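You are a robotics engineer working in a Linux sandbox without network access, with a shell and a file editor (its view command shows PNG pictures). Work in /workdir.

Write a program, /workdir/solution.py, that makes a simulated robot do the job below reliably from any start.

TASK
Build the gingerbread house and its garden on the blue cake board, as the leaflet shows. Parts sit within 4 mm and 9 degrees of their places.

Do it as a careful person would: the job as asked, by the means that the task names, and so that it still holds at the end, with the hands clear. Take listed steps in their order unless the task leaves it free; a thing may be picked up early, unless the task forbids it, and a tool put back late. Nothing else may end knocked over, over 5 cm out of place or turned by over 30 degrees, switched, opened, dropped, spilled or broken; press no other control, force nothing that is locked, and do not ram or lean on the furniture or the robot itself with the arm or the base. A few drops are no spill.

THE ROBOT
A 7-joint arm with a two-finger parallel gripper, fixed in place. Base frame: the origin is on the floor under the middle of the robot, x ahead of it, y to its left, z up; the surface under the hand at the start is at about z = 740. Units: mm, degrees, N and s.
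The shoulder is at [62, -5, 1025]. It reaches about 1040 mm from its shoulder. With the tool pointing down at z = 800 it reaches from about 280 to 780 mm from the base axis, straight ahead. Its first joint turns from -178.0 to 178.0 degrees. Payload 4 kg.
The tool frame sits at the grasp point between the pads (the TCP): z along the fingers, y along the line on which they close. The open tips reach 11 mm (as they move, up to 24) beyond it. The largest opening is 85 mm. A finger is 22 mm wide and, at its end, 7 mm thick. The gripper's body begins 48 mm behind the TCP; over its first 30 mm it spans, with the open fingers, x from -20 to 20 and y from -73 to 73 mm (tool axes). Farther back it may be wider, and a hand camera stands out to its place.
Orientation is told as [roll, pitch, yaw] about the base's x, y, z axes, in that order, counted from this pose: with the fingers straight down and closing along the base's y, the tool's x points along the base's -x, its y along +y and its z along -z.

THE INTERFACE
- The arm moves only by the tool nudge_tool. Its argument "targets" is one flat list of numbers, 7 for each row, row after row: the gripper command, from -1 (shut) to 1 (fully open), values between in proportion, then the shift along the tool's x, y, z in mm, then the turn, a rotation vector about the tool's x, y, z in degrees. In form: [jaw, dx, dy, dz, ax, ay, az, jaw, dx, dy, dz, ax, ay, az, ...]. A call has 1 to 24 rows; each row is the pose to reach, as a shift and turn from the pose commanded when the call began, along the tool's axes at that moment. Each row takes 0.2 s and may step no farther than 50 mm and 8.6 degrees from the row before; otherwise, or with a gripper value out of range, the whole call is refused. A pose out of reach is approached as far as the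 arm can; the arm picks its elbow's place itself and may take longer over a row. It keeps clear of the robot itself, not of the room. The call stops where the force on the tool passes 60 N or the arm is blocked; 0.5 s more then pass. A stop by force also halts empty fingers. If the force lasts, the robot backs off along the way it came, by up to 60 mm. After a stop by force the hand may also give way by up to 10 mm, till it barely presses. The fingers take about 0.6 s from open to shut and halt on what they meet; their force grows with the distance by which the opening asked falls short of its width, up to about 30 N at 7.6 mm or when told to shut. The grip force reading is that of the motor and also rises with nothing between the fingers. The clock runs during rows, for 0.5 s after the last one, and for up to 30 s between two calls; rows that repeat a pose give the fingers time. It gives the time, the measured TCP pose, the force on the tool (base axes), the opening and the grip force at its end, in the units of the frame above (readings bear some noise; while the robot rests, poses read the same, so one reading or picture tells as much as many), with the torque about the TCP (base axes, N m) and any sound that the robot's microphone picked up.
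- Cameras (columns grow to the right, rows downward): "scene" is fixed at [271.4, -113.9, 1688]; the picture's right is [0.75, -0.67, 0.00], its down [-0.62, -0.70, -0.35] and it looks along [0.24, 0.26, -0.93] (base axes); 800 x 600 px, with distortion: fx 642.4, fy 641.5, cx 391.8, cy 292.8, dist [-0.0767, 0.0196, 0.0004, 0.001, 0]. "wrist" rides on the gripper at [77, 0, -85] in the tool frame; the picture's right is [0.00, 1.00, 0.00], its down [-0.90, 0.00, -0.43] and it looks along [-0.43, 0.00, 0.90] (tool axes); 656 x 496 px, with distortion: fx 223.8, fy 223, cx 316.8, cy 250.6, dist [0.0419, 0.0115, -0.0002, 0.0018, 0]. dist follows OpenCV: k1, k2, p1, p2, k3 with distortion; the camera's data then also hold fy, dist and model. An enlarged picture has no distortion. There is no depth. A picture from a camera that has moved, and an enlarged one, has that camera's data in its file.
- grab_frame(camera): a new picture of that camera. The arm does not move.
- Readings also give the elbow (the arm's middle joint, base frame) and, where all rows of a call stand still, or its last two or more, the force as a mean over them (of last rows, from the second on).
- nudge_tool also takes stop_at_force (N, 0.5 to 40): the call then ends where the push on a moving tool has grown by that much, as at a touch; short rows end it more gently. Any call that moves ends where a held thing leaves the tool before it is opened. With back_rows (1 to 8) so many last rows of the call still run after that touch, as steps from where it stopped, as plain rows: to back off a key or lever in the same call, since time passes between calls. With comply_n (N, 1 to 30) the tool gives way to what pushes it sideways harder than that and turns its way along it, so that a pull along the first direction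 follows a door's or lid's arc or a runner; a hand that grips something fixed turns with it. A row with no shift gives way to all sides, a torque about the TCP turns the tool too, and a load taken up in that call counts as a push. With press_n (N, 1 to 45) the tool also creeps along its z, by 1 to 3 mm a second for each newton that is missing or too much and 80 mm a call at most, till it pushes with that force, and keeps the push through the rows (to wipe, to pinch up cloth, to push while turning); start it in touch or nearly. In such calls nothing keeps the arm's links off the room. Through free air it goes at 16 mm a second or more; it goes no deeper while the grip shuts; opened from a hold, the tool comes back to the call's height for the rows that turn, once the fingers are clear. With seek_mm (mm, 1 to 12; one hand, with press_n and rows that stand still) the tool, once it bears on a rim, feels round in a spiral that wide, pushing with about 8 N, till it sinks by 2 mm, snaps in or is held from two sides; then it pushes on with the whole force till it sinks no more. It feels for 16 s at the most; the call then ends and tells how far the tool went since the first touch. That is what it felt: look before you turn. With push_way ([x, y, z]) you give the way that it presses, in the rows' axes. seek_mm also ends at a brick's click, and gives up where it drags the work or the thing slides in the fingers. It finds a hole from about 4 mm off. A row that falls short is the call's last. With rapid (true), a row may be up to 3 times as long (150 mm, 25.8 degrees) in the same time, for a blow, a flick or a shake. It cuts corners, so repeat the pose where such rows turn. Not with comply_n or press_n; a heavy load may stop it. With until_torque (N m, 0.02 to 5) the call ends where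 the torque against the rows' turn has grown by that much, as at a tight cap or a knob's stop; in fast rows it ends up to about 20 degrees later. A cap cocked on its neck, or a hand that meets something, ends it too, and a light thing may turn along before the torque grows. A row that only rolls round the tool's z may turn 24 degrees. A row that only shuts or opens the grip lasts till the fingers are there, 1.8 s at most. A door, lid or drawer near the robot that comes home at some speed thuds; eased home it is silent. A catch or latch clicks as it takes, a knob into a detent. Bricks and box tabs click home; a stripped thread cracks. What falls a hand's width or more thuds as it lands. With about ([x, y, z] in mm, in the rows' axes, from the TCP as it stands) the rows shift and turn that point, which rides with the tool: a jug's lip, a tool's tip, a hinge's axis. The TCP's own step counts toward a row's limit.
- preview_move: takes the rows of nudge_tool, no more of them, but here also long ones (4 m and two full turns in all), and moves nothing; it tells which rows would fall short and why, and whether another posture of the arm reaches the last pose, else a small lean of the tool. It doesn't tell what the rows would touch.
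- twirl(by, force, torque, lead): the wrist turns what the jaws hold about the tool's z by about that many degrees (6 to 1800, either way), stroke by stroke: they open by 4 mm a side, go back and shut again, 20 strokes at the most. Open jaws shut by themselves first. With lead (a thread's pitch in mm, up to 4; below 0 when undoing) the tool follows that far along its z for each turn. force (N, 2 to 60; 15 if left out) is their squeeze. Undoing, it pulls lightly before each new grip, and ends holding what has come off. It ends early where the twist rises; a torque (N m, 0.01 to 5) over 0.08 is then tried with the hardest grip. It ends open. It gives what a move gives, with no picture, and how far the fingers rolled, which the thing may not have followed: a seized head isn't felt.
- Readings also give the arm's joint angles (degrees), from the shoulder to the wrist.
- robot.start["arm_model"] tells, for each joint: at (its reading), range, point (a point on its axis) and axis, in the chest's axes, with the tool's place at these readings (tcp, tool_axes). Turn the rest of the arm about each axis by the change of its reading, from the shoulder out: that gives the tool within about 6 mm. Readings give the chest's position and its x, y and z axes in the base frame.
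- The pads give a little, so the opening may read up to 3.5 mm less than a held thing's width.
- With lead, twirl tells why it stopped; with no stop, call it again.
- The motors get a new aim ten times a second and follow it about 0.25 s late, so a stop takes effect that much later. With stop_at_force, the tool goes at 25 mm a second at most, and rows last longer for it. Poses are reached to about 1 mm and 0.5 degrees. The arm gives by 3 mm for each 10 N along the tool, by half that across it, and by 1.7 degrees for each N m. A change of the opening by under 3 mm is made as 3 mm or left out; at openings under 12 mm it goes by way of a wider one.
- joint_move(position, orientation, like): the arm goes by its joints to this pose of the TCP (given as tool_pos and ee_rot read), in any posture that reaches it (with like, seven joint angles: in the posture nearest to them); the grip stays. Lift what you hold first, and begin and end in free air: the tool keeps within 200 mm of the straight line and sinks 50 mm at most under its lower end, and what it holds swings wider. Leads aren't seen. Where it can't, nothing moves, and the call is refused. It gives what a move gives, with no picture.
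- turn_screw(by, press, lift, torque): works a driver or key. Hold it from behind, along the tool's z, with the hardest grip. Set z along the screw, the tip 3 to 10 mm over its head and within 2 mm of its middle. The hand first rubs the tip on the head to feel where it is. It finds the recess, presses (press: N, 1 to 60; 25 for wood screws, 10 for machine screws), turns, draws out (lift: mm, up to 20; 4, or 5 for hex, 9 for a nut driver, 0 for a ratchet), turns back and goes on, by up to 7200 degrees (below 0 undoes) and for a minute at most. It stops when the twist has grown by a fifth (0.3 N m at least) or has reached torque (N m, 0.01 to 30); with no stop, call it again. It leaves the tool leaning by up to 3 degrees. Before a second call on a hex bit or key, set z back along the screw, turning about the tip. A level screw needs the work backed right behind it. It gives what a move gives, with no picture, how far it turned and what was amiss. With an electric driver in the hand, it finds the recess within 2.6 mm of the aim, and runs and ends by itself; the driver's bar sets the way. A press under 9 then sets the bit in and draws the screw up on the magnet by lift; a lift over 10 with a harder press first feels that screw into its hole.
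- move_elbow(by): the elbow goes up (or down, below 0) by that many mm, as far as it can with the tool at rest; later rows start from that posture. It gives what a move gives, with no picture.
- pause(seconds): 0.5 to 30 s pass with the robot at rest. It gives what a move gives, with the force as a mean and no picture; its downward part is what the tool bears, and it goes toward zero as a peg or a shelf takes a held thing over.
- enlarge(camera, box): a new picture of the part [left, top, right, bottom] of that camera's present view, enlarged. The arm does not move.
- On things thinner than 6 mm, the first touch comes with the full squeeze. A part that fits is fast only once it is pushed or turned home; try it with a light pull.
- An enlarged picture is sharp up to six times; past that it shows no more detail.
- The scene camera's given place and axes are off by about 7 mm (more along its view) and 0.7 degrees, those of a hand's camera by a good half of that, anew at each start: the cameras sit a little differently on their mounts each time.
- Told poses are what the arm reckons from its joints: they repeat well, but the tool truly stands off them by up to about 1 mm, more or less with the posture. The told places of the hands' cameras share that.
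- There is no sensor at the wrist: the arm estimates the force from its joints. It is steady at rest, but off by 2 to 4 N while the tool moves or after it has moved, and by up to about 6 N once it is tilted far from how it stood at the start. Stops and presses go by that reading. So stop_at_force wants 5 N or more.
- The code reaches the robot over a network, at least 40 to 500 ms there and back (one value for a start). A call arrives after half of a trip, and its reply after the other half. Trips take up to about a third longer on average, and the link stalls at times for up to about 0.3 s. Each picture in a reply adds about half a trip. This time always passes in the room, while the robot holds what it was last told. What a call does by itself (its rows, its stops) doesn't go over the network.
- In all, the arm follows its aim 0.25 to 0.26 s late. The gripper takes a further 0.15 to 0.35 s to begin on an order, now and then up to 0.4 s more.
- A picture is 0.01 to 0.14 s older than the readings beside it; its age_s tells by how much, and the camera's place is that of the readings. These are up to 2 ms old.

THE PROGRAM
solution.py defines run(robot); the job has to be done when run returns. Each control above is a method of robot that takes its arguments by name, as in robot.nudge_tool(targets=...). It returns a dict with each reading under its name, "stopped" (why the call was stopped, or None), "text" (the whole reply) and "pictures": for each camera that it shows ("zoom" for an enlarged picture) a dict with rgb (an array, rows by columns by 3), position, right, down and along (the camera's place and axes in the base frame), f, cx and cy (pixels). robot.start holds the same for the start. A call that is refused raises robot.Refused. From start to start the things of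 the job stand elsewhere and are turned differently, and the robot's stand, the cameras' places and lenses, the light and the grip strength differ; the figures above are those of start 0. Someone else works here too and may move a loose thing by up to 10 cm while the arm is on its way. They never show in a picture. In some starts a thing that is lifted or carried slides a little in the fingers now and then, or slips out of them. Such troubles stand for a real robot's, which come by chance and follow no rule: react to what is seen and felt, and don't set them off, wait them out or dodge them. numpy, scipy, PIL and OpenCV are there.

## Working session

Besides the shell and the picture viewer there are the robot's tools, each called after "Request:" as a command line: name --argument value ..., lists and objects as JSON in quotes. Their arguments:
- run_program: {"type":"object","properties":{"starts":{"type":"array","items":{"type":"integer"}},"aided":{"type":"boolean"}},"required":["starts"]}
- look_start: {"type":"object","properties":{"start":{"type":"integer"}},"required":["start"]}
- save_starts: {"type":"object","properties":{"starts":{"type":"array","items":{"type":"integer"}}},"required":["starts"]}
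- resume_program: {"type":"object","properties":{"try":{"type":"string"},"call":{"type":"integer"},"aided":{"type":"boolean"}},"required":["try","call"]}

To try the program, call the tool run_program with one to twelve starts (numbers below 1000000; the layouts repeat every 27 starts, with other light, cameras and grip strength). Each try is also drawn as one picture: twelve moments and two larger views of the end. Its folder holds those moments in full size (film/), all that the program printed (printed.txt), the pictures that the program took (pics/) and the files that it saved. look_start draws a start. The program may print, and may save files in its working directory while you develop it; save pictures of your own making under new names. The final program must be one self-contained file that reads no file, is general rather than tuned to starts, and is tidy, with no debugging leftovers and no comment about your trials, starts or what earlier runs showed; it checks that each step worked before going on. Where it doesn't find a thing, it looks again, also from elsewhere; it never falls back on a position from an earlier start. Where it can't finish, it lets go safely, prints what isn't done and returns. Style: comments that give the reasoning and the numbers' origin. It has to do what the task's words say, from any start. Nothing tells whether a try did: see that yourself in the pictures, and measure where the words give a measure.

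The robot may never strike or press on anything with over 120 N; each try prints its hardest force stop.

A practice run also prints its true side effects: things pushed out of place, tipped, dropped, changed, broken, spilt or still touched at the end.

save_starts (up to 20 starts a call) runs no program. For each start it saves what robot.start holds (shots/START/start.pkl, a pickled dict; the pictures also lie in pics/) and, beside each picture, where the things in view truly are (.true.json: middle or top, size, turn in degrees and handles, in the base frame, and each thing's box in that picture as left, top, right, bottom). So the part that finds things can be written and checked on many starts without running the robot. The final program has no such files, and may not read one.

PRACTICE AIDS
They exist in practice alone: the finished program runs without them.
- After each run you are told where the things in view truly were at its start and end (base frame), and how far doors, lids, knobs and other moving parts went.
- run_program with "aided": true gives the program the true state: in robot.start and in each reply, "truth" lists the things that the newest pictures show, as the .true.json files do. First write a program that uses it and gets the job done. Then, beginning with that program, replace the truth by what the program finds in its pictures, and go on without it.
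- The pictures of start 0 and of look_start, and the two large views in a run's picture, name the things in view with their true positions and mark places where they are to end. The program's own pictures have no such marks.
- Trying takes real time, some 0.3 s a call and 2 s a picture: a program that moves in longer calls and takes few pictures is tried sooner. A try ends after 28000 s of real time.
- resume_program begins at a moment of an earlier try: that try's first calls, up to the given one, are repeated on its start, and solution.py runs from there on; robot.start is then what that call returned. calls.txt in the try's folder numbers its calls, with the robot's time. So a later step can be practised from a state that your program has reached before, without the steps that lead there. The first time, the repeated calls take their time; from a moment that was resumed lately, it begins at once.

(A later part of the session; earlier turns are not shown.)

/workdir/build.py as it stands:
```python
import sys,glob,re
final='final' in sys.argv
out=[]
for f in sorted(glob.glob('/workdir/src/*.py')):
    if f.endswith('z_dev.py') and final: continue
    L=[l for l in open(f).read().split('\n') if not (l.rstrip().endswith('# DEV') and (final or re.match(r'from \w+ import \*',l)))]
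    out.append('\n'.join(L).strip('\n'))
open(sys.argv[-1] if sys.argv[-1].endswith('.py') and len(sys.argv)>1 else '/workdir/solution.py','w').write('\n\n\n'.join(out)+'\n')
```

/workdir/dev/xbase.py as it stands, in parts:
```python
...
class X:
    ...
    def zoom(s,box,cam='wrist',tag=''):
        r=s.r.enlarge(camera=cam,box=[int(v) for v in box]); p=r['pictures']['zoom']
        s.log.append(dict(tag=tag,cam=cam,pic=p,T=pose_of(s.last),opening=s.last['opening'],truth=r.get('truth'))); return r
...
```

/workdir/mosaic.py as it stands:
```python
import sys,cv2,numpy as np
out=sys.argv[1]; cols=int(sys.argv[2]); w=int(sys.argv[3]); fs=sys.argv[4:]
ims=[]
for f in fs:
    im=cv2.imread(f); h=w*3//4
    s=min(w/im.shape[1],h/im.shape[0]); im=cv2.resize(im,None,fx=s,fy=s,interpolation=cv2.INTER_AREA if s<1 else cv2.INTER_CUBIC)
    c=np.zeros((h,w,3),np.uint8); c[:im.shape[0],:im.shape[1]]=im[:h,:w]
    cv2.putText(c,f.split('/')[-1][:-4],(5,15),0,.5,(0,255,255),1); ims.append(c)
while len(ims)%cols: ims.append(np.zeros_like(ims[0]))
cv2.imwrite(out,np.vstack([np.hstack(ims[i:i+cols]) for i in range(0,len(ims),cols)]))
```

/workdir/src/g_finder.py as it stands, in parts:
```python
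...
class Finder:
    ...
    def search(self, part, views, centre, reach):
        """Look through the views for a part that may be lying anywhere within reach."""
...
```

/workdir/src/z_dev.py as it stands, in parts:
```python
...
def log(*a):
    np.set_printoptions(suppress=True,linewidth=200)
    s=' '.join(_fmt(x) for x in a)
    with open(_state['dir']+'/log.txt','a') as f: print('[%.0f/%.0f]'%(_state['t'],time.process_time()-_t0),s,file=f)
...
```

```bash
cd /workdir && cat src/c_vision.py
```

```text
from b_models import *  # DEV

# ------------------------------------------------------------------ pictures

# Colours as ranges of u = log(red / green) and v = log(green / blue), which
# hardly change with shade. They hold once the camera's cast is taken out.
COLOURS = {
    "ginger": ((0.38, 0.90), (0.33, 3.0)),
    "green": ((-3.0, -0.20), (0.28, 3.0)),
    "blue": ((-0.50, -0.09), (-0.35, 0.0)),
    "white": ((-0.09, 0.13), (-0.10, 0.22)),
    "wood": ((0.10, 0.37), (0.19, 0.75)),
    "red": ((0.85, 3.0), (-0.60, 0.45)),
    "yellow": ((0.05, 0.45), (0.90, 5.0)),
}
# Toward its outline, glossy sugar mirrors its surroundings and pales to these.
PALE = {"red": ((0.15, 3.0), (-0.60, 0.20)), "yellow": ((-0.02, 0.45), (0.25, 5.0))}
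BLUE_CHROMA = np.array([-0.20, -0.125])   # the board under neutral light
WOOD_CHROMA = np.array([0.12, 0.24])      # and the table


def within(value, low, high, soft=0.04):
    return np.clip(np.minimum(value - low, high - value) / (2 * soft) + 0.5, 0, 1)


def sample(image, uv):
    """The image at these pixel places, 0 outside it."""
    flat = uv.reshape(-1, 2).astype(np.float32)
    padded = np.zeros((-(-max(len(flat), 1) // 1024) * 1024, 2), np.float32)
    padded[:len(flat)] = flat
    out = cv2.remap(image, padded.reshape(-1, 1024, 2), None, cv2.INTER_LINEAR)
    return out.reshape(-1, *image.shape[2:])[:len(flat)].reshape(uv.shape[:-1] + image.shape[2:])


def camera_pose(picture):
    T = np.eye(4)
    T[:3, :3] = Rotation.from_matrix(np.c_[picture["right"], picture["down"], picture["along"]]).as_matrix()
    T[:3, 3] = picture["position"]
    return T


class View:
    """An undistorted picture and the pose it was taken from.

    screens are the (solid, pose) pairs of the robot that may stand in its way;
    wobble is how far (mm) it may be shifted against other views.
    """

    def __init__(self, picture, T, cast=(0, 0), screens=(), wobble=0.3):
        self.rgb, self.f = picture["rgb"], picture["f"]
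        self.centre = np.array([picture["cx"], picture["cy"]])
        self.size = np.array(self.rgb.shape[1::-1])
        self.T, self.cast, self.screens, self.wobble = T, cast, list(screens), wobble
        self._cache = {}

    @property
    def eye(self):
        return self.T[:3, 3]

    def project(self, points):
        p = (points - self.eye) @ self.T[:3, :3]
        return self.f * p[..., :2] / p[..., 2:].clip(1) + self.centre

    def scale(self, points):
        """Pixels per mm at these points."""
        return self.f / ((points - self.eye) @ self.T[:3, 2]).clip(1)

    def frames(self, points, margin=3):
        uv = self.project(points)
        return np.all((uv > margin) & (uv < self.size - 1 - margin), -1)

    def sees(self, points, others=()):
        """Which points are in the picture with neither the robot nor others before them."""
        seen = self.frames(points)
        for things, depth in ((self.screens, -1.0), (others, 0.3)):
            for solid, T in things:
                i = np.flatnonzero(seen)
                if len(i):
                    back = inv(T)
                    seen[i] = ~solid.hides(apply(back, points[i]), apply(back, self.eye), depth)
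        return seen

    def shift(self, by):
        """Correct the pose that the picture was taken from."""
        self.T, self.screens = by @ self.T, [(solid, by @ T) for solid, T in self.screens]

    def _kept(self, key, make):
        if key not in self._cache:
            self._cache[key] = make()
        return self._cache[key]

    @lru_cache(maxsize=12)
    def smooth(self, blur):
        return cv2.GaussianBlur(self.rgb.astype(np.float32), (0, 0), blur)

    def chroma(self):
        def make():
            log = np.log(self.smooth(1.0) + 6)
            return log[..., :2] - log[..., 1:] - np.float32(self.cast)
        return self._kept("chroma", make)

    def colour(self, name):
        """How much each pixel is of this colour, 0 to 1."""
        def make():
            (u, v), uv = COLOURS[name], self.chroma()
            share = within(uv[..., 0], *u) * within(uv[..., 1], *v)
            # The black fingers are as colourless as icing.
            return share * within(self.smooth(1.0)[..., 1], 50, 999, 15) if name == "white" else share
        return self._kept(name, make)

    def cover(self, things, colour=None):
        """The pixels covered by these things, or by their shapes that may be of one colour."""
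        mask = np.zeros(self.rgb.shape[:2], np.uint8)
        for solid, T in things:
            for shape in solid.shapes:
                if colour is None or shape.colour in (None, colour):
                    drawn = [self.project(apply(T, facet)).clip(-9000, 9000) for facet in shape.facets()]
                    if shape.half is None:
                        drawn = [cv2.convexHull(np.concatenate(drawn).astype(np.float32))]
                    for polygon in drawn:
                        cv2.fillPoly(mask, [np.round(polygon).astype(np.int32)], 1)
        return mask

    def forget(self):
        self._cache = {}


# ------------------------------------------------------------------ fitting a solid to pictures

SWELL = 0.15       # mm by which blur may move a whole silhouette in or out


class Edges:
    """The edges of a solid that a view should show, in the solid's frame."""

    def __init__(self, solid, T, view, others):
        eye = apply(inv(T), view.eye)
        found = [(s.colour, *s.contour(eye)) for s in solid.shapes if s.colour in COLOURS]
        colour = np.concatenate([np.full(len(p), c) for c, p, _, _ in found])
        p, m, rim = (np.concatenate(c) for c in list(zip(*found))[1:])
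        length, m = np.linalg.norm(m, axis=1), unit(m)
        # Both sides of an edge have to be in sight for it to be measured.
        seen = view.sees(apply(T, p + 0.15 * m), [(solid, T), *others])
        for side in (-0.8, 0.8):
            seen[seen] = view.sees(apply(T, p + side * m)[seen], others)
        self.view, self.colour, self.p, self.m, self.rim = view, colour[seen], p[seen], m[seen], rim[seen]
        self.length = length[seen]
        # A silhouette before something of its own colour need not show.
        self.plain = self.rim.copy()
        outside = view.project(apply(T, self.p + 0.8 * self.m))
        for name in set(self.colour) & {"ginger", "green"}:
            self.plain &= (self.colour != name) | (sample(view.cover(others, name), outside) == 0)
        for name in set(self.colour) & set(PALE):
            i, beyond = self.colour == name, self.p + 0.3 * self.m
            own = Solid([s for s in solid.shapes if s.colour == name])
            self.rim[i] &= ~own.hides(beyond[i] + 40 * unit(beyond[i] - eye), eye, 0)
            self.plain &= self.rim

    def measure(self, T, reach):
        """Scan across each edge and score every place where the picture has one."""
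        view, n = self.view, len(self.p)
        p, m = apply(T, self.p), self.m @ T[:3, :3].T
        self.pixel = 1 / view.scale(p)
        step = np.maximum(reach / 9, 0.8 * self.pixel)
        blur = float(np.clip(2 ** np.round(np.log2(np.median(step / self.pixel) * 0.7)), 0.5, 4))
        taps = np.arange(-13, 14)
        line = p[:, None] + (step[:, None] * taps)[..., None] * m[:, None]
        along = np.cross(m, unit(p - view.eye)) * np.maximum(self.pixel * 1.5, 0.35)[:, None]
        uv = np.stack([view.project(line + k * along[:, None]) for k in (-1, 0, 1)])
        rgb = sample(view.smooth(blur), uv).mean(0)
        inside = np.zeros((n, len(taps)), np.float32)
        for name in set(self.colour):
            i = self.colour == name
            inside[i] = sample(view.colour(name), uv[:, i]).mean(0)
            if name in PALE:
                chroma = sample(view.chroma(), uv[:, i]).mean(0)
                pale = within(chroma[..., 0], *PALE[name][0]) * within(chroma[..., 1], *PALE[name][1])
                inside[i] = np.maximum(inside[i], 0.8 * pale)
        # A change of hue counts for more than one of brightness, which shadows also give.
        change = rgb[:, 2:] - rgb[:, :-2]
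        level = rgb[:, 2:] + rgb[:, :-2] + 30
        relative = 2 * change / level
        # In deep shade the grain and its smoothing blur the edges, so these count for less.
        self.weight = self.length * (rgb[:, 10:17].max((1, 2)) / 80).clip(0.2, 1) ** 2
        contrast = np.abs(relative.mean(2)) + 3 * relative.std(2)
        strength = np.linalg.norm(change, axis=2) + 3 * (relative.std(2) * level.mean(2))
        a, b, c = strength[:, 1:-3], strength[:, 2:-2], strength[:, 3:-1]
        peak = (b >= a) & (b > c) & view.frames(line, 1)[:, 3:-3]
        self.places = step[:, None] * (taps[3:-3] + (0.5 * (a - c) / (a - 2 * b + c - 1e-6)).clip(-0.5, 0.5))
        before = np.maximum(inside[:, :-6], inside[:, 1:-5])
        after = np.minimum(inside[:, 6:], inside[:, 5:-1])
        fitting = np.where(self.rim[:, None], (0.05 + before) * (1 - 0.65 * after), 0.4 * before * after)
        self.scores = peak * fitting * np.clip((contrast[:, 2:-2] - 0.03) / 0.15, 0, 1)

    def match(self, moved, spread):
        """For edges moved so far since the scan: the gap to the likeliest place, and its score."""
        gaps = self.places - moved[:, None]
        spread = np.maximum(spread, self.pixel)[:, None]
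        best = np.argmax(self.scores / (1 + (gaps / spread) ** 2) ** 2, 1)
        rows = np.arange(len(best))
        return gaps[rows, best], self.scores[rows, best]


class Fit:
    """A pose found in pictures. quality is the share of the silhouette that lies on edges
    of the right colour, weakest the least such share on any of its sides, and count the number
    of edge points looked at. support is a finer measure, for choosing between fits: it
    also weighs how near and how clear the edges are. mount corrects the camera's pose."""

    def __init__(self, T, quality=0.0, weakest=0.0, count=0, support=0.0, mount=None):
        self.T, self.quality, self.weakest, self.count = T, quality, weakest, count
        self.support, self.mount = support, mount


def levers(T, p, m):
    """How a small shift and turn in the frame T move the points p along m."""
    p, m = apply(inv(T), p), m @ T[:3, :3]
    return np.c_[m, np.radians(np.cross(p, m))]


def fit(solid, T, views, freedom, others=(), reach=4.0, pivot=None, mount=None):
    """Move a solid from T until its edges lie on those in the views.

    freedom gives how far it may be expected to shift and turn along the axes of
    pivot (by default its own). With mount, the same for the camera on its mount,
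    which is then solved for as well. The scans narrow from reach to 0.8 mm.
    """
    grip = np.eye(4) if pivot is None else inv(T) @ pivot
    first = T @ grip
    spreads = [freedom, np.full(6, 1e-4) if mount is None else mount]
    spreads += [np.full(3, v.wobble if len(views) > 1 else 1e-4) for v in views]
    # Blur makes silhouettes look a little swollen or shrunk, which must not pass for distance.
    spreads.append([SWELL])
    stiffness = 1 / np.concatenate(spreads).astype(float) ** 2
    state = np.zeros(len(stiffness))
    reaches = [reach * 0.55 ** k for k in range(8) if reach * 0.55 ** k > 1.0] + [0.8, 0.8]
    edges = []
    for k, span in enumerate(reaches):
        # A camera that is off by a pose sees what a true one would of a solid moved the other way.
        seen = [v.T @ inv(shifted(twist(state[6:12]), state[12 + 3 * i:15 + 3 * i])) @ inv(v.T) @ T
                for i, v in enumerate(views)]
        if k in (0, len(reaches) - 3):
            edges = [Edges(solid, S, v, [(o, S @ inv(T) @ P) for o, P in others]) for S, v in zip(seen, views)]
        used = []
        for i, (e, S) in enumerate(zip(edges, seen)):
            if len(e.p) > 3:
                e.measure(S, span)
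                p, m = apply(S, e.p), e.m @ S[:3, :3].T
                J = np.zeros((len(p), len(state)))
                J[:, :6], J[:, 6:12] = levers(S @ grip, p, m), -levers(e.view.T, p, m)
                J[:, 12 + 3 * i:15 + 3 * i], J[:, -1] = J[:, 6:9], e.rim
                used.append((e, J))
        if not used:
            return Fit(T)
        step = np.zeros(len(state))
        for spread in span * np.array([0.8, 0.55, 0.4, 0.3]):
            H, g = np.diag(stiffness), -stiffness * state
            for e, J in used:
                gap, score = e.match(J @ step + e.rim * state[-1], spread)
                # Neighbouring points share their errors, hence the floor of 0.4 mm.
                noise = 0.4 ** 2 + (1.5 * e.pixel) ** 2 + (0.5 * spread) ** 2
                w = e.weight * score / noise / (1 + (gap / np.maximum(spread, e.pixel)) ** 2) ** 2
                H, g = H + (J.T * w) @ J, g + (J.T * w) @ (gap + J @ step)
            step = np.linalg.solve(H, g)
        T = T @ grip @ twist(step[:6]) @ inv(grip)
        state = state + step
        state[:6] = untwist(inv(first) @ T @ grip)
    tally = []
    for e, J in used:
        gap, score = e.match(J[:, :-1] @ step[:-1] + e.rim * state[-1], 0.3)
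        hit = (np.abs(gap) < np.maximum(0.6, 1.2 * e.pixel)) & (score > 0.12)
        right, down = (e.m @ T[:3, :3].T @ e.view.T[:3, :2]).T
        side = np.round(np.arctan2(down, right) / (np.pi / 2)) % 4
        close = score / (1 + (gap / np.maximum(0.4, e.pixel)) ** 2) ** 2
        tally.append(np.c_[hit * e.weight, close * e.weight, e.weight, side][e.plain])
    hits, close, weights, side = np.concatenate(tally).T
    sides = [hits[side == k].sum() / weights[side == k].sum() for k in range(4) if weights[side == k].sum() > 1.5]
    count = weights.sum()
    # The 15 makes a fit that rests on few points count for less.
    support = close.sum() / (count + 15)
    return Fit(T, hits.sum() / max(count, 1), min(sides, default=0), count, support, twist(state[6:12]))


# ------------------------------------------------------------------ searching pictures for a solid

class Pattern:
    """Fields of colour seen from above, to be searched for like a solid. Each is given by its
    colour and two opposite corners, between which it rises along y; all count the same."""

    def __init__(self, *fields):
        self.colours = np.array([colour for colour, _, _ in fields])
        self.corners = np.array([corners for _, *corners in fields], float)
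        self.middle, self.radius = self.corners.mean((0, 1)), np.abs(self.corners).max()

    def patches(self, count):
        field = np.arange(count) % len(self.colours)
        first, second = self.corners[field].transpose(1, 0, 2)
        shares = np.random.default_rng(0).random((count, 2))[:, [0, 1, 1]]
        return first + shares * (second - first), np.tile(Z, (count, 1)), self.colours[field]


class Clues:
    """Where some views show each colour, apart from what known things account for. If the
    size of what is sought is given, much larger patches (a basket, a card) count for little."""

    def __init__(self, views, known=(), size=None):
        self.views, self.known, self.size, self.maps = views, known, size, {}

    def map(self, view, colour, blur):
        """+1 where the view has the colour, -1 where it hasn't and 0 where that tells
        nothing, smoothed over blur mm at the height of the work."""
        key = (id(view), colour, blur)
        if key not in self.maps:
            scale = view.f / max(60, view.eye[2] - TABLE_TOP - 30)
            if blur:
                # Only one smoothing is needed at a time, and the maps are large.
                self.maps = {k: kept for k, kept in self.maps.items() if k[2] in (0, blur)}
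                self.maps[key] = cv2.GaussianBlur(self.map(view, colour, 0), (0, 0), blur * scale)
            else:
                taken = view.cover(self.known, colour) | view.cover(view.screens)
                free = 1 - cv2.dilate(taken, np.ones((int(2 * scale) * 2 + 1,) * 2, np.uint8))
                share = view.colour(colour) * free
                if self.size:
                    share = share * (1 - cv2.blur(share, (int(2.5 * self.size * scale) * 2 + 1,) * 2))
                self.maps[key] = 2 * share - free
        return self.maps[key]

    def spots(self, colour, points, blur, count):
        """Those of the points at which the views agree best on this colour."""
        votes = np.array([sample(self.map(v, colour, blur), v.project(points)) for v in self.views])
        total = votes.sum(0) / np.sqrt(np.abs(votes).sum(0) + 1)
        best = np.argsort(-total)[:count]
        return points[best[total[best] > 0]]

    def likeness(self, solid, poses, blur, count=160):
        """For each pose, how well the solid's colours would cover those of the views.
        Each patch counts by the area that it turns to the camera."""
        points, normals, colours = solid.patches(count)
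        total = np.zeros(len(poses))
        for first in range(0, len(poses), 4000):
            T = poses[first:first + 4000]
            for view in self.views:
                C = (inv(view.T) @ T).astype(np.float32)
                p = points.astype(np.float32) @ np.swapaxes(C[:, :3, :3], 1, 2) + C[:, None, :3, 3]
                uv = view.f * p[..., :2] / p[..., 2:].clip(1) + view.centre.astype(np.float32)
                way = -np.einsum("nji,nj->ni", C[:, :3, :3], unit(C[:, :3, 3]))
                facing = (way @ normals.T).clip(0)
                for colour in set(colours):
                    i = colours == colour
                    shown = sample(self.map(view, colour, blur), uv[:, i])
                    total[first:first + 4000] += np.sum(shown * facing[:, i], 1)
        return total / len(points)

    def hunt(self, solid, poses, spread, keep=5, count=160):
        """The likeliest few poses of a solid, climbing from the best of those given.

        spread tells how far the given ones lie apart: shifts along, and turns
        about, the base's axes. Steps and smoothing shrink together.
        """
        if not len(poses):
            return []
        blur = max(1.0, 0.6 * spread[0])
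        poses = distinct(solid, poses, self.likeness(solid, poses, blur, count), 4 * keep)
        random = np.random.default_rng(0)
        for share in (0.7, 0.5, 0.5, 0.3, 0.3, 0.15, 0.15):
            steps = random.normal(size=(len(poses), 40, 6)) * np.array(spread) * share
            steps[:, 0] = 0
            tries = np.repeat(poses[:, None], 40, 1)
            middles = apply(poses, [solid.middle])
            R = Rotation.from_rotvec(steps[..., 3:].reshape(-1, 3), degrees=True).as_matrix().reshape(-1, 40, 3, 3)
            tries[..., :3, :3] = R @ tries[..., :3, :3]
            tries[..., :3, 3] = middles + steps[..., :3] - tries[..., :3, :3] @ solid.middle
            scores = self.likeness(solid, tries.reshape(-1, 4, 4), max(1.0, blur * share), 3 * count).reshape(-1, 40)
            poses = tries[np.arange(len(poses)), scores.argmax(1)]
        return list(distinct(solid, poses, scores.max(1), keep))


def distinct(solid, poses, scores, count):
    """The best poses, without those that nearly repeat a better one."""
    poses = poses[np.argsort(-scores)[:3000]]
    marks = apply(poses, [solid.middle, solid.middle + solid.radius * Z, solid.middle + solid.radius * X])
    chosen, free = [], np.ones(len(poses), bool)
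    while free.any() and len(chosen) < count:
        chosen.append(free.argmax())
        free &= np.linalg.norm(marks - marks[chosen[-1]], axis=2).max(1) > 0.4 * solid.radius
    return poses[chosen]


def grid(centre, reach, step, levels):
    """Points step apart within reach of a centre, at each of the given heights."""
    xy = np.mgrid[-reach:reach:step, -reach:reach:step].reshape(2, -1).T
    xy = xy[np.linalg.norm(xy, axis=1) < reach] + centre[:2]
    return np.concatenate([np.c_[xy, np.full(len(xy), z)] for z in levels])


def spun(anchor, places, turn, stances=(np.eye(4),)):
    """All the poses with a solid's point anchor at one of the places: in each of the
    stances and at headings turn degrees apart."""
    turns = np.array([pose(z=yaw) @ S @ pose(-np.array(anchor)) for S in stances for yaw in np.arange(0, 360, turn)])
    poses = np.repeat(turns[None], len(places), 0)
    poses[..., :3, 3] += np.reshape(places, (-1, 1, 3))
    return poses.reshape(-1, 4, 4)
```

```bash
cd /workdir && cat replay.py | head -50; python replay.py runs/042_start205 70 >/dev/null 2>&1; ls runs/042_start205/re | tail -12; python replay.py runs/042_start202 64 >/dev/null 2>&1; ls runs/042_start202/re | tail -8
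```

```text
import sys,pickle,os,glob,subprocess,importlib.util,traceback,json,numpy as np
def load():
    p='/tmp/sol_%d.py'%os.getpid(); subprocess.run(['python','/workdir/build.py',p]); sp=importlib.util.spec_from_file_location('sol',p); m=importlib.util.module_from_spec(sp); sp.loader.exec_module(m); return m
class End(BaseException): pass
class Replay:
    replay=True
    class Refused(Exception): pass
    def __init__(s,d,limit=10**9):
        s.f=open(d+'/tape.txt'); s.n=0; s.limit=limit
        s.pics=sorted(glob.glob(d+'/pics/*.png'),key=lambda p:int(os.path.basename(p).split('_')[0]))
        s.start=s.fill(json.loads(s.f.readline()))
    def fill(s,r):
        import cv2
        for cam,p in (r.get('pictures') or {}).items():
            f=next((f for f in s.pics if f.endswith('_'+cam+'.png')),None)
            if f is None: raise End('pictures ended')
            s.pics.remove(f)
            for k in ('position','right','down','along','dist'):
                if k in p: p[k]=np.array(p[k])
            p['rgb']=np.ascontiguousarray(cv2.imread(f)[...,::-1])
        return r
    def __getattr__(s,name):
        def call(**kw):
            l=s.f.readline()
            if not l: raise End('tape ended')
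            n,r=json.loads(l)
            s.n+=1
            if s.n>s.limit: raise End('limit')
            if n!=name: raise End('diverged at call %d: %s vs %s'%(s.n,name,n))
            if isinstance(r,str): raise s.Refused(r)
            s.m._state['truth']=r.get('truth') or s.m._state.get('truth')
            return s.fill(r)
        return call
def truth(start):
    th=[]
    for c in ('scene','wrist'):
        for t in json.load(open(f'/workdir/shots/{start%27}/pics/000_{c}.true.json'))['things']:
            if not any(u['name']==t['name'] and u['centre']==t['centre'] for u in th): th.append(t)
    return th
def replay(d,show=True,limit=10**9,m=None):
    m=m or load(); o=d+'/re'; os.makedirs(o,exist_ok=True)
    for f in glob.glob(o+'/*'): os.remove(f)
    m._state.update(dir=o,show=show,n=0)
    Replay.m=m
    try: m.run(Replay(d,limit))
    except End as e: print(e)
    return m
if __name__=='__main__': replay(sys.argv[1].rstrip('/'),limit=int(sys.argv[2]) if len(sys.argv)>2 else 10**9)
014_put_window_gable.jpg
015_study_window_gable.jpg
016_study_window_gable.jpg
017_take_door_gable.jpg
018_put_door_gable.jpg
019_put_door_gable.jpg
020_study_door_gable.jpg
021_study_door_gable.jpg
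022_take_left_side_piece.jpg
023_put_left_side_piece.jpg
024_put_left_side_piece.jpg
log.txt
016_study_window_gable.jpg
017_take_door_gable.jpg
018_put_door_gable.jpg
019_put_door_gable.jpg
020_study_door_gable.jpg
021_study_door_gable.jpg
022_take_left_side_piece.jpg
log.txt
```

```bash
cd /workdir && (python replay.py runs/042_start205 200 & python replay.py runs/042_start202 200; wait) 2>&1 | tail -3; ls runs/042_start205/re | tail -12;  ls runs/042_start202/re | tail -8
```

```text
limit
red lollipop: no grip can move the red lollipop
limit
054_take_forked_tree_half.jpg
055_put_forked_tree_half.jpg
056_put_forked_tree_half.jpg
057_study_forked_tree_half.jpg
058_study_forked_tree_half.jpg
059_take_pointed_tree_half.jpg
060_put_pointed_tree_half.jpg
061_put_pointed_tree_half.jpg
062_study_pointed_tree_half.jpg
063_study_pointed_tree_half.jpg
064_take_red_lollipop.jpg
log.txt
062_push.jpg
063_study_red_lollipop.jpg
064_study_red_lollipop.jpg
065_study_red_lollipop.jpg
066_study_red_lollipop.jpg
067_study_red_lollipop.jpg
068_study_red_lollipop.jpg
log.txt
```

```bash
cd /workdir && python replay.py runs/042_start205 222 2>&1 | tail -1; ls runs/042_start205/re | tail -9; python mosaic.py /tmp/m.jpg 3 600 runs/042_start202/re/06[0-2]*.jpg runs/042_start205/re/06[5-7]*.jpg
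```

```text
limit
064_take_red_lollipop.jpg
065_put_red_lollipop.jpg
066_put_red_lollipop.jpg
067_push.jpg
068_study_red_lollipop.jpg
069_study_red_lollipop.jpg
070_study_red_lollipop.jpg
071_study_red_lollipop.jpg
log.txt
```

View /tmp/m.jpg

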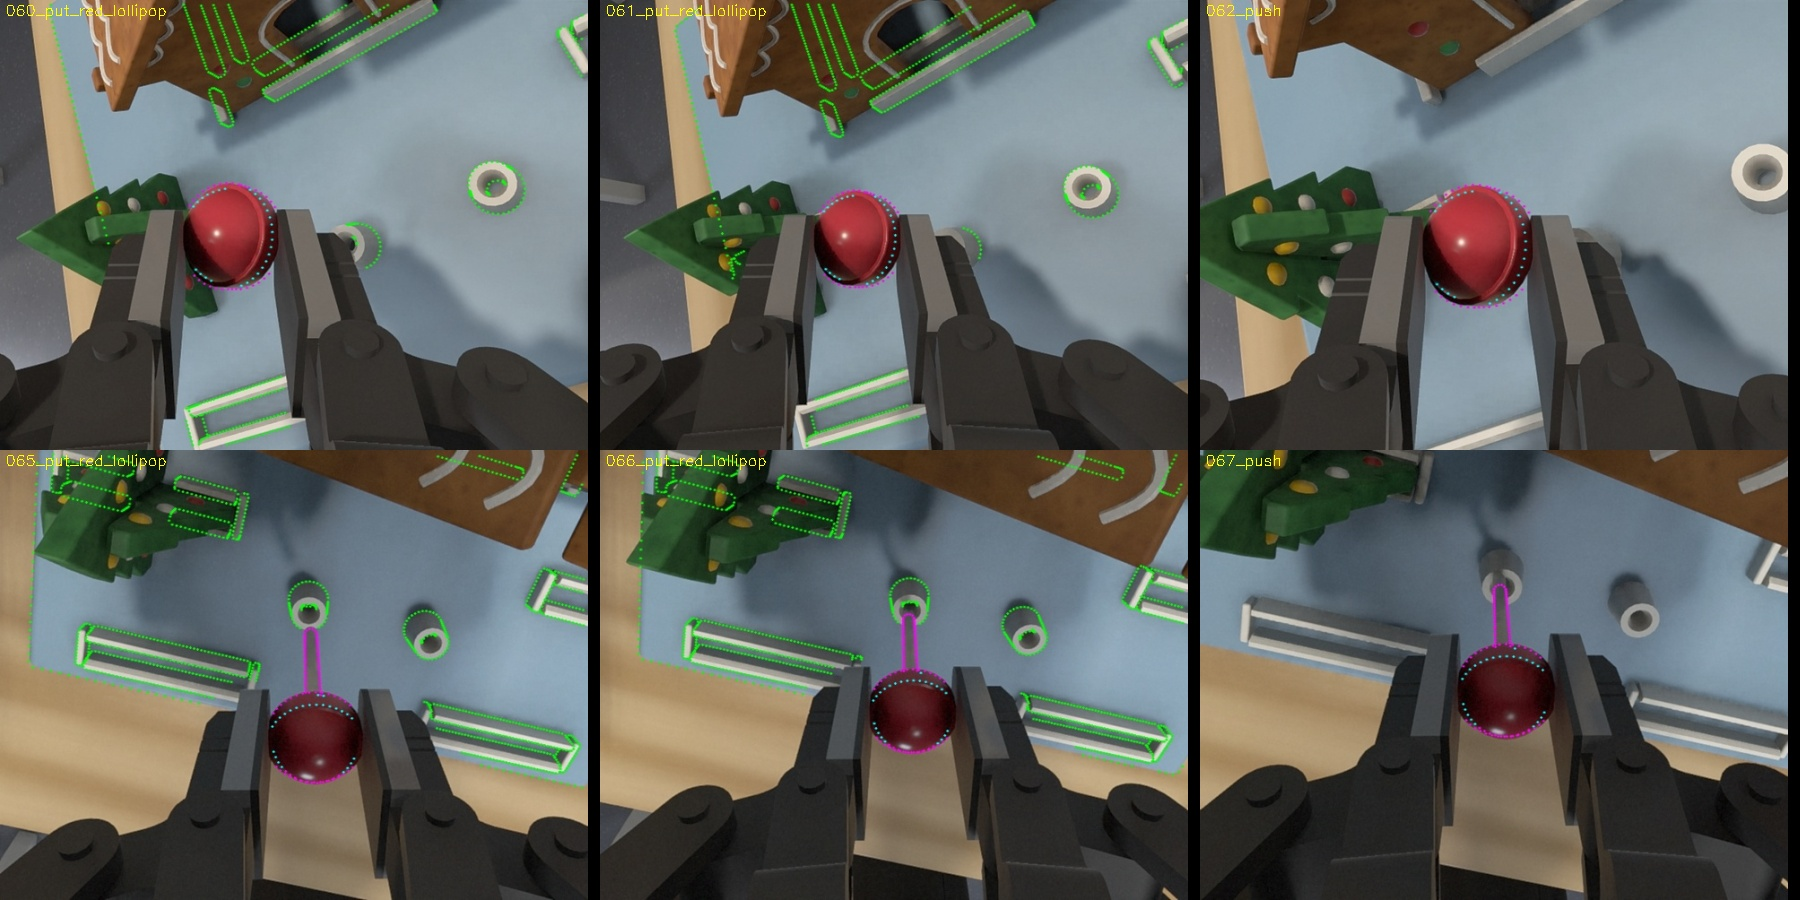

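```bash
cd /workdir && cat > dev/lolli.py <<'E'
"""every try to put a lollipop in its socket"""
import sys,re,glob,numpy as np
first=int(sys.argv[1]); only=len(sys.argv)>2
n=0
for d in sorted(glob.glob('runs/*_start*')):
    if int(d[5:8])<first: continue
    try: L=[l.rstrip() for l in open(d+'/log.txt')]
    except: continue
    for i,l in enumerate(L):
        m=re.search(r'\] plan (red|yellow) lollipop \S+ board w (\S+) tilts (\S+) (\S+)',l)
        if not m: continue
        j=next((k for k in range(i+1,len(L)) if re.search(r'\] (plan|SETBACK|left \d)',L[k])),len(L)-1)
        seg=L[i:j+1]
        offs=[k for k,s in enumerate(seg) if 'off by' in s]
        if not offs: continue
        arms=[s for s in seg[offs[-1]:] if '   arm' in s]
        def rd(s):
            g=float(re.search(r' g(\S+)',s)[1]); F=np.array(re.search(r'F\[(.*?)\]',s)[1].split(','),float)
            e=re.search(r'\[([^\[\]]*)\]\s*$',s); e=np.array(e[1].split(),float) if e else np.zeros(6)
            return g,F,e
        A=[rd(s) for s in arms[:3]]
        holds=[(re.search(r'n\d+ \[(.*?)\]',s)[1].split(),re.search(r'true-est \[(.*?)\] tilt (\S+)',s)) for s in seg if '] hold' in s]
        end=seg[-1]; ok='left' in end and 'SETBACK' not in end and float(end.split()[2])<3.3
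        n+=1
        if only and ok: continue
        print(d[5:],m[1][0],'w%.1f t%2.0f/%2.0f'%(float(m[2]),float(m[3]),float(m[4])),'OK  ' if ok else 'MISS',
              ' '.join('dF%4.1f dg%4.1f e%.1f'%(b[1][2]-A[0][1][2],b[0]-A[0][0],np.linalg.norm(b[2][:3])) for b in A[1:]),
              '|',' '.join('%s,%s'%(h[0][0],h[0][4]) for h in holds))
print(n)
E
python dev/lolli.py 32
```

```text
033_start58 r w20.9 t24/55 OK   dF-0.6 dg-3.4 e0.2 dF-2.3 dg-3.4 e0.4 | 0.56,-0.08 0.52,-0.32
033_start58 y w22.0 t25/55 OK   dF 0.0 dg-4.6 e0.2 dF-1.3 dg-4.6 e0.6 | 0.27,-0.25 0.24,-0.27
033_start60 r w22.0 t 2/ 0 OK   dF 0.1 dg-4.6 e0.2 dF-0.1 dg-4.7 e0.6 | 0.36,0.67 0.3,0.25
033_start60 y w22.0 t 4/ 0 OK   dF-1.8 dg-3.9 e0.3 dF-2.3 dg-3.9 e0.6 | -0.63,0.86 -0.65,1.01
033_start68 r w22.0 t 2/ 0 OK   dF 0.1 dg-5.7 e0.5 dF-1.5 dg-5.8 e0.6 | -0.46,1.62 -0.43,1.55
033_start68 y w22.0 t25/55 OK   dF-1.6 dg-11.1 e0.6 dF-0.7 dg-11.1 e0.5 | -0.25,-0.32 -0.21,-0.4
033_start71 r w22.0 t44/35 MISS  | 1.19,-0.91 0.62,0.04
033_start71 r w22.0 t25/55 OK   dF 0.1 dg-3.5 e0.4 dF-0.9 dg-3.5 e0.5 | -0.36,-0.94 -0.35,-1.01
033_start71 y w22.0 t45/35 MISS dF-5.3 dg-4.6 e1.0 dF-6.3 dg-4.5 e2.5 | -0.65,0.02 -0.71,-0.29
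035_start101 r w22.0 t25/55 OK   dF-0.8 dg-0.3 e0.6 dF 0.5 dg-0.5 e0.6 | 0.07,0.08 0.07,-0.01 0.04,0.27
035_start101 y w22.0 t 3/ 0 OK   dF 0.8 dg 0.5 e0.3 dF 0.3 dg 0.6 e0.4 | -0.67,0.18 -0.64,0.22 -0.57,-0.66
035_start55 r w22.0 t 2/ 0 OK   dF-0.4 dg-0.7 e0.6 dF 1.2 dg-0.1 e0.5 | -0.43,0.23 -0.4,0.2 -0.32,-0.48
035_start55 y w20.9 t14/55 OK   dF-0.7 dg-0.3 e0.4 dF 1.3 dg 0.0 e0.7 | -0.37,0.44 -0.42,0.18 -0.48,-0.02
035_start62 r w22.0 t 2/ 0 OK   dF-0.9 dg 0.5 e0.6 dF-0.6 dg 0.7 e0.1 | 0.12,0.36 0.12,0.36 0.07,-0.68
035_start62 y w22.6 t25/55 OK   dF 1.3 dg 0.1 e0.5 dF 1.3 dg-0.5 e0.5 | -0.71,0.56 -0.62,-1.52 -0.64,0.8 -0.63,-0.99 -0.71,0.28
035_start78 r w20.2 t37/55 OK   dF-3.9 dg-5.6 e0.3 dF-3.8 dg-5.5 e0.3 | -1.16,-0.44 -1.19,-0.31
035_start78 r w20.2 t37/55 OK   dF 0.4 dg-0.1 e0.6 dF 0.7 dg 0.6 e0.1 | 0.02,-1.01 0.04,-1.03 -0.,-1.49
035_start78 y w22.0 t26/55 OK   dF-0.1 dg-0.1 e0.8 dF-0.6 dg 0.5 e0.3 | -0.48,-0.67 -0.23,-3.74 -0.36,-1.01 -0.5,-0.8 -0.55,-0.46
035_start98 r w22.6 t25/55 OK   dF 0.8 dg-0.7 e0.4 dF 0.2 dg-0.4 e0.2 | 0.76,0.9 0.67,2.58 0.65,1.5
035_start98 y w22.0 t25/55 MISS dF 3.9 dg 0.5 e2.2 | -0.77,-1.26 -0.79,-3.81 -0.83,1.31 -0.84,-0.71 0.42,-5.33
035_start98 y w22.6 t25/55 OK   dF-0.8 dg 0.0 e0.5 dF-0.2 dg-0.1 e0.5 | -0.1,-0.03 -0.06,-0.2 -0.02,-0.08
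036_start63 r w22.0 t 3/ 0 OK   dF-0.5 dg-0.2 e0.9 dF-1.1 dg 0.0 e0.5 | -0.48,0.88 -0.45,0.94 -0.45,0.21
036_start63 y w22.6 t14/55 OK   dF 0.6 dg-0.4 e0.4 dF 0.2 dg 0.1 e0.6 | -0.68,-0.29 -0.74,0.77 -0.79,-0.21
036_start64 r w22.0 t 3/ 0 OK   dF 0.1 dg-0.5 e0.5 dF-0.1 dg-0.8 e0.4 | -1.05,0.62 -1.15,-0.65 -1.05,-1.78
036_start64 y w20.9 t17/55 OK   dF-0.3 dg-0.3 e0.3 dF 0.4 dg-0.8 e0.1 | 0.15,-0.36 0.14,-0.39 0.11,-0.32
036_start66 r w22.0 t 3/ 0 OK   dF-0.2 dg-0.5 e0.4 dF-2.3 dg-0.6 e0.4 | -0.6,1.15 -0.57,1.19 -0.56,0.54
036_start66 y w22.0 t 3/ 0 OK   dF-0.8 dg 0.1 e0.3 dF 0.5 dg-0.2 e0.4 | -0.44,0.5 -0.37,0.64 -0.37,-0.57
036_start67 r w22.6 t25/55 OK   dF 0.1 dg 0.2 e0.4 dF 0.0 dg 0.1 e0.4 | -0.58,-0.38 -0.5,-0.53 -0.57,-0.51
036_start67 y w22.0 t 5/ 0 OK   dF 1.2 dg-0.3 e0.4 dF-1.0 dg-0.1 e0.7 | -0.95,-0.19 -0.92,-0.2 -0.75,-0.02
037_start100 r w22.0 t 2/ 0 OK   dF-0.8 dg-0.2 e0.2 dF 0.0 dg-0.3 e0.5 | 0.93,1.06 0.95,1.19 0.9,0.38
037_start100 y w22.0 t 3/ 0 OK   dF-2.5 dg-0.3 e0.3 dF-1.1 dg-0.3 e0.6 | 1.01,-0.4 1.03,-0.39 1.1,0.41
037_start104 r w22.0 t 2/ 0 OK   dF 0.6 dg 0.4 e0.7 dF 0.3 dg 0.0 e0.2 | 0.35,1.19 0.38,1.04 0.35,-0.2
037_start104 y w22.0 t 4/ 0 OK   dF 0.6 dg-0.2 e0.6 dF 1.1 dg 0.7 e0.7 | 0.19,1.81 0.22,1.88 0.16,0.85
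037_start69 r w22.0 t 2/ 0 OK   dF-1.9 dg-0.2 e0.6 dF-0.7 dg-0.5 e0.5 | -0.69,0.34 -0.63,0.63 -0.62,0.07
037_start69 y w22.0 t25/55 OK   dF-0.2 dg 1.3 e0.2 dF-0.4 dg 1.0 e0.3 | -0.96,-0.16 -0.92,-0.22 -1.,0.29
037_start92 r w22.0 t 2/ 0 OK   dF 2.3 dg-0.5 e0.2 dF 2.8 dg 0.5 e0.4 | -0.67,2.13 -0.74,1.15 -0.7,-0.05
037_start92 y w22.0 t 3/ 0 OK   dF 0.0 dg 0.6 e0.8 dF 0.6 dg 0.0 e0.6 | -0.35,0.8 -0.41,-0.7 -0.36,-1.09
037_start97 r w22.0 t 2/ 0 OK   dF-0.7 dg-0.3 e0.3 dF-1.6 dg 0.3 e0.5 | -0.1,-0.41 -0.07,-0.01 -0.07,-0.99
037_start97 y w22.0 t 4/ 0 OK   dF 0.9 dg 0.6 e0.2 dF 2.2 dg 0.1 e0.2 | -0.51,1.12 -0.53,1.07 -0.53,-0.26
039_start102 r w22.6 t19/20 OK   dF 0.0 dg-0.5 e0.3 dF 0.5 dg-0.4 e0.5 | -1.45,0.13 -1.48,0.26 -1.53,-0.51
039_start102 y w22.6 t16/20 OK   dF 0.5 dg 0.2 e0.3 dF 0.0 dg 0.1 e0.6 | -1.08,0.8 -1.01,-0.22 -1.17,-0.04
039_start106 r w22.0 t 3/ 0 OK   dF 0.5 dg 0.0 e0.6 dF 1.6 dg-0.3 e0.4 | 0.21,1.04 0.25,1.07 0.18,-0.21
039_start106 y w22.0 t 4/ 0 OK   dF 0.9 dg 0.3 e0.4 dF 0.3 dg-0.2 e0.4 | -0.1,-0.17 -0.03,-0.03 0.06,-0.79
039_start107 r w22.0 t 3/ 0 OK   dF 1.1 dg 0.4 e0.4 dF 0.6 dg 0.1 e0.7 | 0.05,1.41 0.01,0.36 0.08,-0.79
039_start107 y w22.0 t 5/ 0 OK   dF-0.6 dg-0.7 e0.3 dF 0.0 dg-1.1 e0.3 | 0.42,1.6 0.39,1.35 0.33,-0.07
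039_start81 r w20.2 t37/55 OK   dF 0.3 dg 0.3 e0.5 dF 1.9 dg 0.2 e0.8 | 0.43,-0.1 0.43,-0.08 0.45,0.07
039_start81 y w22.0 t 7/ 0 OK   dF-0.1 dg 0.0 e0.3 dF 0.5 dg 0.1 e0.5 | 0.45,1.98 0.39,1.23 0.49,0.1
039_start99 r w22.0 t 2/ 0 OK   dF 0.8 dg-0.8 e0.1 dF-0.3 dg 0.3 e0.3 | -0.31,1.28 -0.3,1.28 -0.35,-0.58
039_start99 y w22.2 t25/55 OK   dF 0.7 dg-0.2 e0.2 dF 1.4 dg-0.3 e0.4 | -0.19,-0.34 -0.15,-0.19 -0.1,-0.45
040_start108 r w20.2 t37/55 MISS dF 0.1 dg 0.6 e3.3 | -0.33,-0.66 -0.32,-0.63
040_start108 r w22.6 t25/55 OK   dF 2.1 dg 0.2 e0.5 dF 1.6 dg 0.0 e0.1 | -2.06,0.85 -2.06,2.87 -2.06,2.21 -2.07,1.08
040_start108 y w22.0 t 7/ 0 OK   dF-0.5 dg-0.1 e0.4 dF-2.5 dg-0.7 e0.4 | -1.23,-0.38 -1.22,-0.02 -1.05,-1.38
040_start109 r w22.0 t 2/ 0 OK   dF-0.9 dg 0.0 e0.3 dF-0.4 dg-0.1 e0.6 | -0.72,0.82 -0.7,0.89 -0.64,-0.13
040_start109 y w20.9 t14/55 OK   dF 0.9 dg 0.2 e0.4 dF-0.3 dg 0.4 e0.4 | -0.49,-0.11 -0.49,0.05 -0.65,-0.82
040_start112 r w22.2 t25/55 OK   dF 2.2 dg-0.5 e0.5 dF 0.4 dg-0.4 e0.5 | -1.43,-0.12 -1.5,-0.46 -1.52,-1.64
040_start112 y w22.0 t25/55 OK   dF 1.0 dg-0.1 e0.5 dF-1.7 dg-0.3 e0.3 | -1.05,-0.76 -1.07,-0.63 -1.05,-0.99
040_start116 r w22.0 t 2/ 0 OK   dF-2.6 dg-0.4 e0.4 dF 0.0 dg-0.6 e0.6 | 0.88,0.6 0.93,0.44 0.88,-0.68
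040_start116 y w22.6 t25/55 OK   dF-1.4 dg-0.3 e0.7 dF 0.7 dg 0.1 e0.4 | 0.44,-0.34 0.51,-0.45 0.51,-0.29
041_start113 r w22.6 t19/20 OK   dF 0.3 dg-0.1 e0.6 dF 0.3 dg-0.3 e0.1 | -0.14,0.94 -0.15,0.91 -0.16,0.94
041_start113 y w20.9 t37/55 OK   dF 0.3 dg-0.2 e0.7 dF 0.3 dg 0.3 e0.7 | 0.46,0.32 0.46,0.03 0.47,0.74
041_start140 r w22.6 t19/20 OK   dF 0.2 dg 0.0 e0.2 dF-0.3 dg 0.3 e0.6 | -0.69,0.9 -0.7,1.01 -0.76,0.35
041_start140 y w21.6 t44/45 OK   dF-1.5 dg 0.0 e0.2 dF-1.8 dg-0.2 e0.3 | 0.06,0.07 0.06,0.14 0.05,-0.09
041_start152 r w22.6 t24/55 OK   dF-1.1 dg 0.1 e0.3 dF 0.0 dg 0.2 e0.5 | -0.79,-0.83 -0.79,-0.7 -0.83,-1.43
041_start152 y w22.6 t25/55 OK   dF 0.6 dg-0.2 e0.4 dF 0.9 dg-0.2 e0.7 | -1.25,-0.23 -1.27,-0.23 -1.32,0.18
041_start33 r w22.0 t 2/ 0 OK   dF 0.9 dg 0.7 e0.5 dF-0.9 dg 0.5 e0.4 | -0.35,-0.05 -0.35,-0.01 -0.29,-1.3
041_start33 y w22.0 t 5/ 0 OK   dF-0.4 dg 0.4 e0.5 dF 1.5 dg 0.2 e0.9 | -0.35,0.82 -0.37,0.93 -0.23,-0.25
041_start43 r w22.0 t 2/ 0 OK   dF-1.4 dg-0.8 e0.6 dF-1.5 dg-0.1 e0.5 | 0.26,-0.21 0.25,-0.19 0.29,-0.98
041_start43 y w22.0 t 4/ 0 OK   dF-0.7 dg 0.3 e0.2 dF-0.1 dg-0.1 e0.3 | 0.31,0.68 0.33,0.79 0.32,-0.93
042_start200 r w22.0 t 2/ 0 OK   dF 1.9 dg 0.1 e0.3 dF-0.1 dg 0.0 e0.7 | -0.85,1.56 -0.85,1.22 -0.79,-0.23
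042_start200 y w22.0 t 4/ 0 OK   dF 1.3 dg-0.5 e0.3 dF 0.8 dg-0.7 e0.1 | -0.4,0.61 -0.36,0.72 -0.29,0.22
042_start201 r w22.0 t 2/ 0 OK   dF-1.1 dg 0.4 e0.2 dF-1.0 dg 0.2 e0.5 | 0.77,0.63 0.8,0.62 0.76,-0.22
042_start201 y w22.0 t 4/ 0 OK   dF 0.6 dg 0.5 e0.3 dF 0.4 dg 0.4 e0.5 | 0.83,-0.71 0.83,-0.64 0.85,-1.17
042_start202 r w21.6 t43/45 MISS dF-0.8 dg 0.2 e0.6 dF 2.8 dg-0.2 e2.1 | -0.52,-1.7 -0.54,-1.59 -0.53,-1.85
042_start202 r w22.6 t24/55 OK   dF 0.3 dg 0.4 e0.3 dF 0.7 dg 0.1 e0.8 | 0.83,0.98 0.78,1.04 0.79,0.6
042_start202 y w22.0 t 5/ 0 OK   dF 0.1 dg 0.1 e0.6 dF-2.4 dg-0.5 e0.9 | 0.51,1.4 0.52,1.43 0.44,0.49
042_start203 r w22.0 t 2/ 0 OK   dF 0.0 dg 0.2 e0.4 dF 2.1 dg-0.3 e0.2 | 0.34,0.35 0.35,-0.11 0.38,-0.55
042_start203 y w22.0 t24/55 OK   dF-0.3 dg 0.2 e0.7 dF 0.6 dg 0.2 e0.6 | 0.18,-0.48 0.1,-0.41 0.24,-1.24
042_start204 r w22.0 t 2/ 0 OK   dF 0.9 dg 0.7 e0.8 dF 2.3 dg 0.6 e1.2 | -0.83,0.59 -0.81,0.69 -0.73,0.28
042_start204 y w22.0 t25/55 OK   dF-0.2 dg 0.5 e0.8 dF-0.6 dg-0.1 e0.4 | -0.95,-0.9 -0.96,0.04 -0.98,-0.9
042_start205 r w22.0 t 2/ 0 MISS dF 4.2 dg 1.9 e1.7 dF 3.1 dg 1.9 e1.6 | -0.22,0.73 -0.31,-0.33 -1.98,-1.71
042_start205 r w22.6 t25/55 MISS dF 3.2 dg-0.4 e1.0 | -1.82,1.07 -1.73,2.42 -1.7,2.45 -0.87,1.51
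042_start205 r w22.6 t25/55 OK   dF 1.4 dg 0.0 e0.6 dF 1.3 dg 0.2 e0.2 | -0.25,-0.14 -0.21,-0.22 -0.2,-1.37
042_start205 y w22.0 t 6/ 0 OK   dF 0.1 dg-0.8 e0.4 dF-1.2 dg-0.3 e0.2 | -0.8,1.73 -0.78,1.74 -0.81,-0.
83
```

```bash
cd /workdir && ls runs/042_start205/pics | grep -v json | sed -n 66,70p; python - <<'E'
import cv2,glob,numpy as np
fs=sorted(glob.glob('runs/042_start205/pics/*zoom.png'),key=lambda p:int(p.split('/')[-1].split('_')[0]))
rows=[]
for k,(x,y) in zip((65,66,67),((310,165),(310,155),(302,140))):
    raw=cv2.imread(fs[k-1]); ov=cv2.imread(glob.glob('runs/042_start205/re/%03d*'%k)[0]); s=raw.shape[1]/588
    print(raw.shape)
    c=lambda im:cv2.resize(im[int((y-50)*s):int((y+60)*s),int((x-45)*s):int((x+45)*s)],(400,490),interpolation=cv2.INTER_CUBIC)
    rows.append(np.vstack([c((255*(raw/255)**.75).astype(np.uint8)),c(ov)]))
cv2.imwrite('/tmp/m.jpg',np.hstack(rows))
E
```

```text
232_zoom.png
237_zoom.png
239_zoom.png
242_zoom.png
246_zoom.png
(502, 656, 3)
(502, 656, 3)
(502, 656, 3)
```

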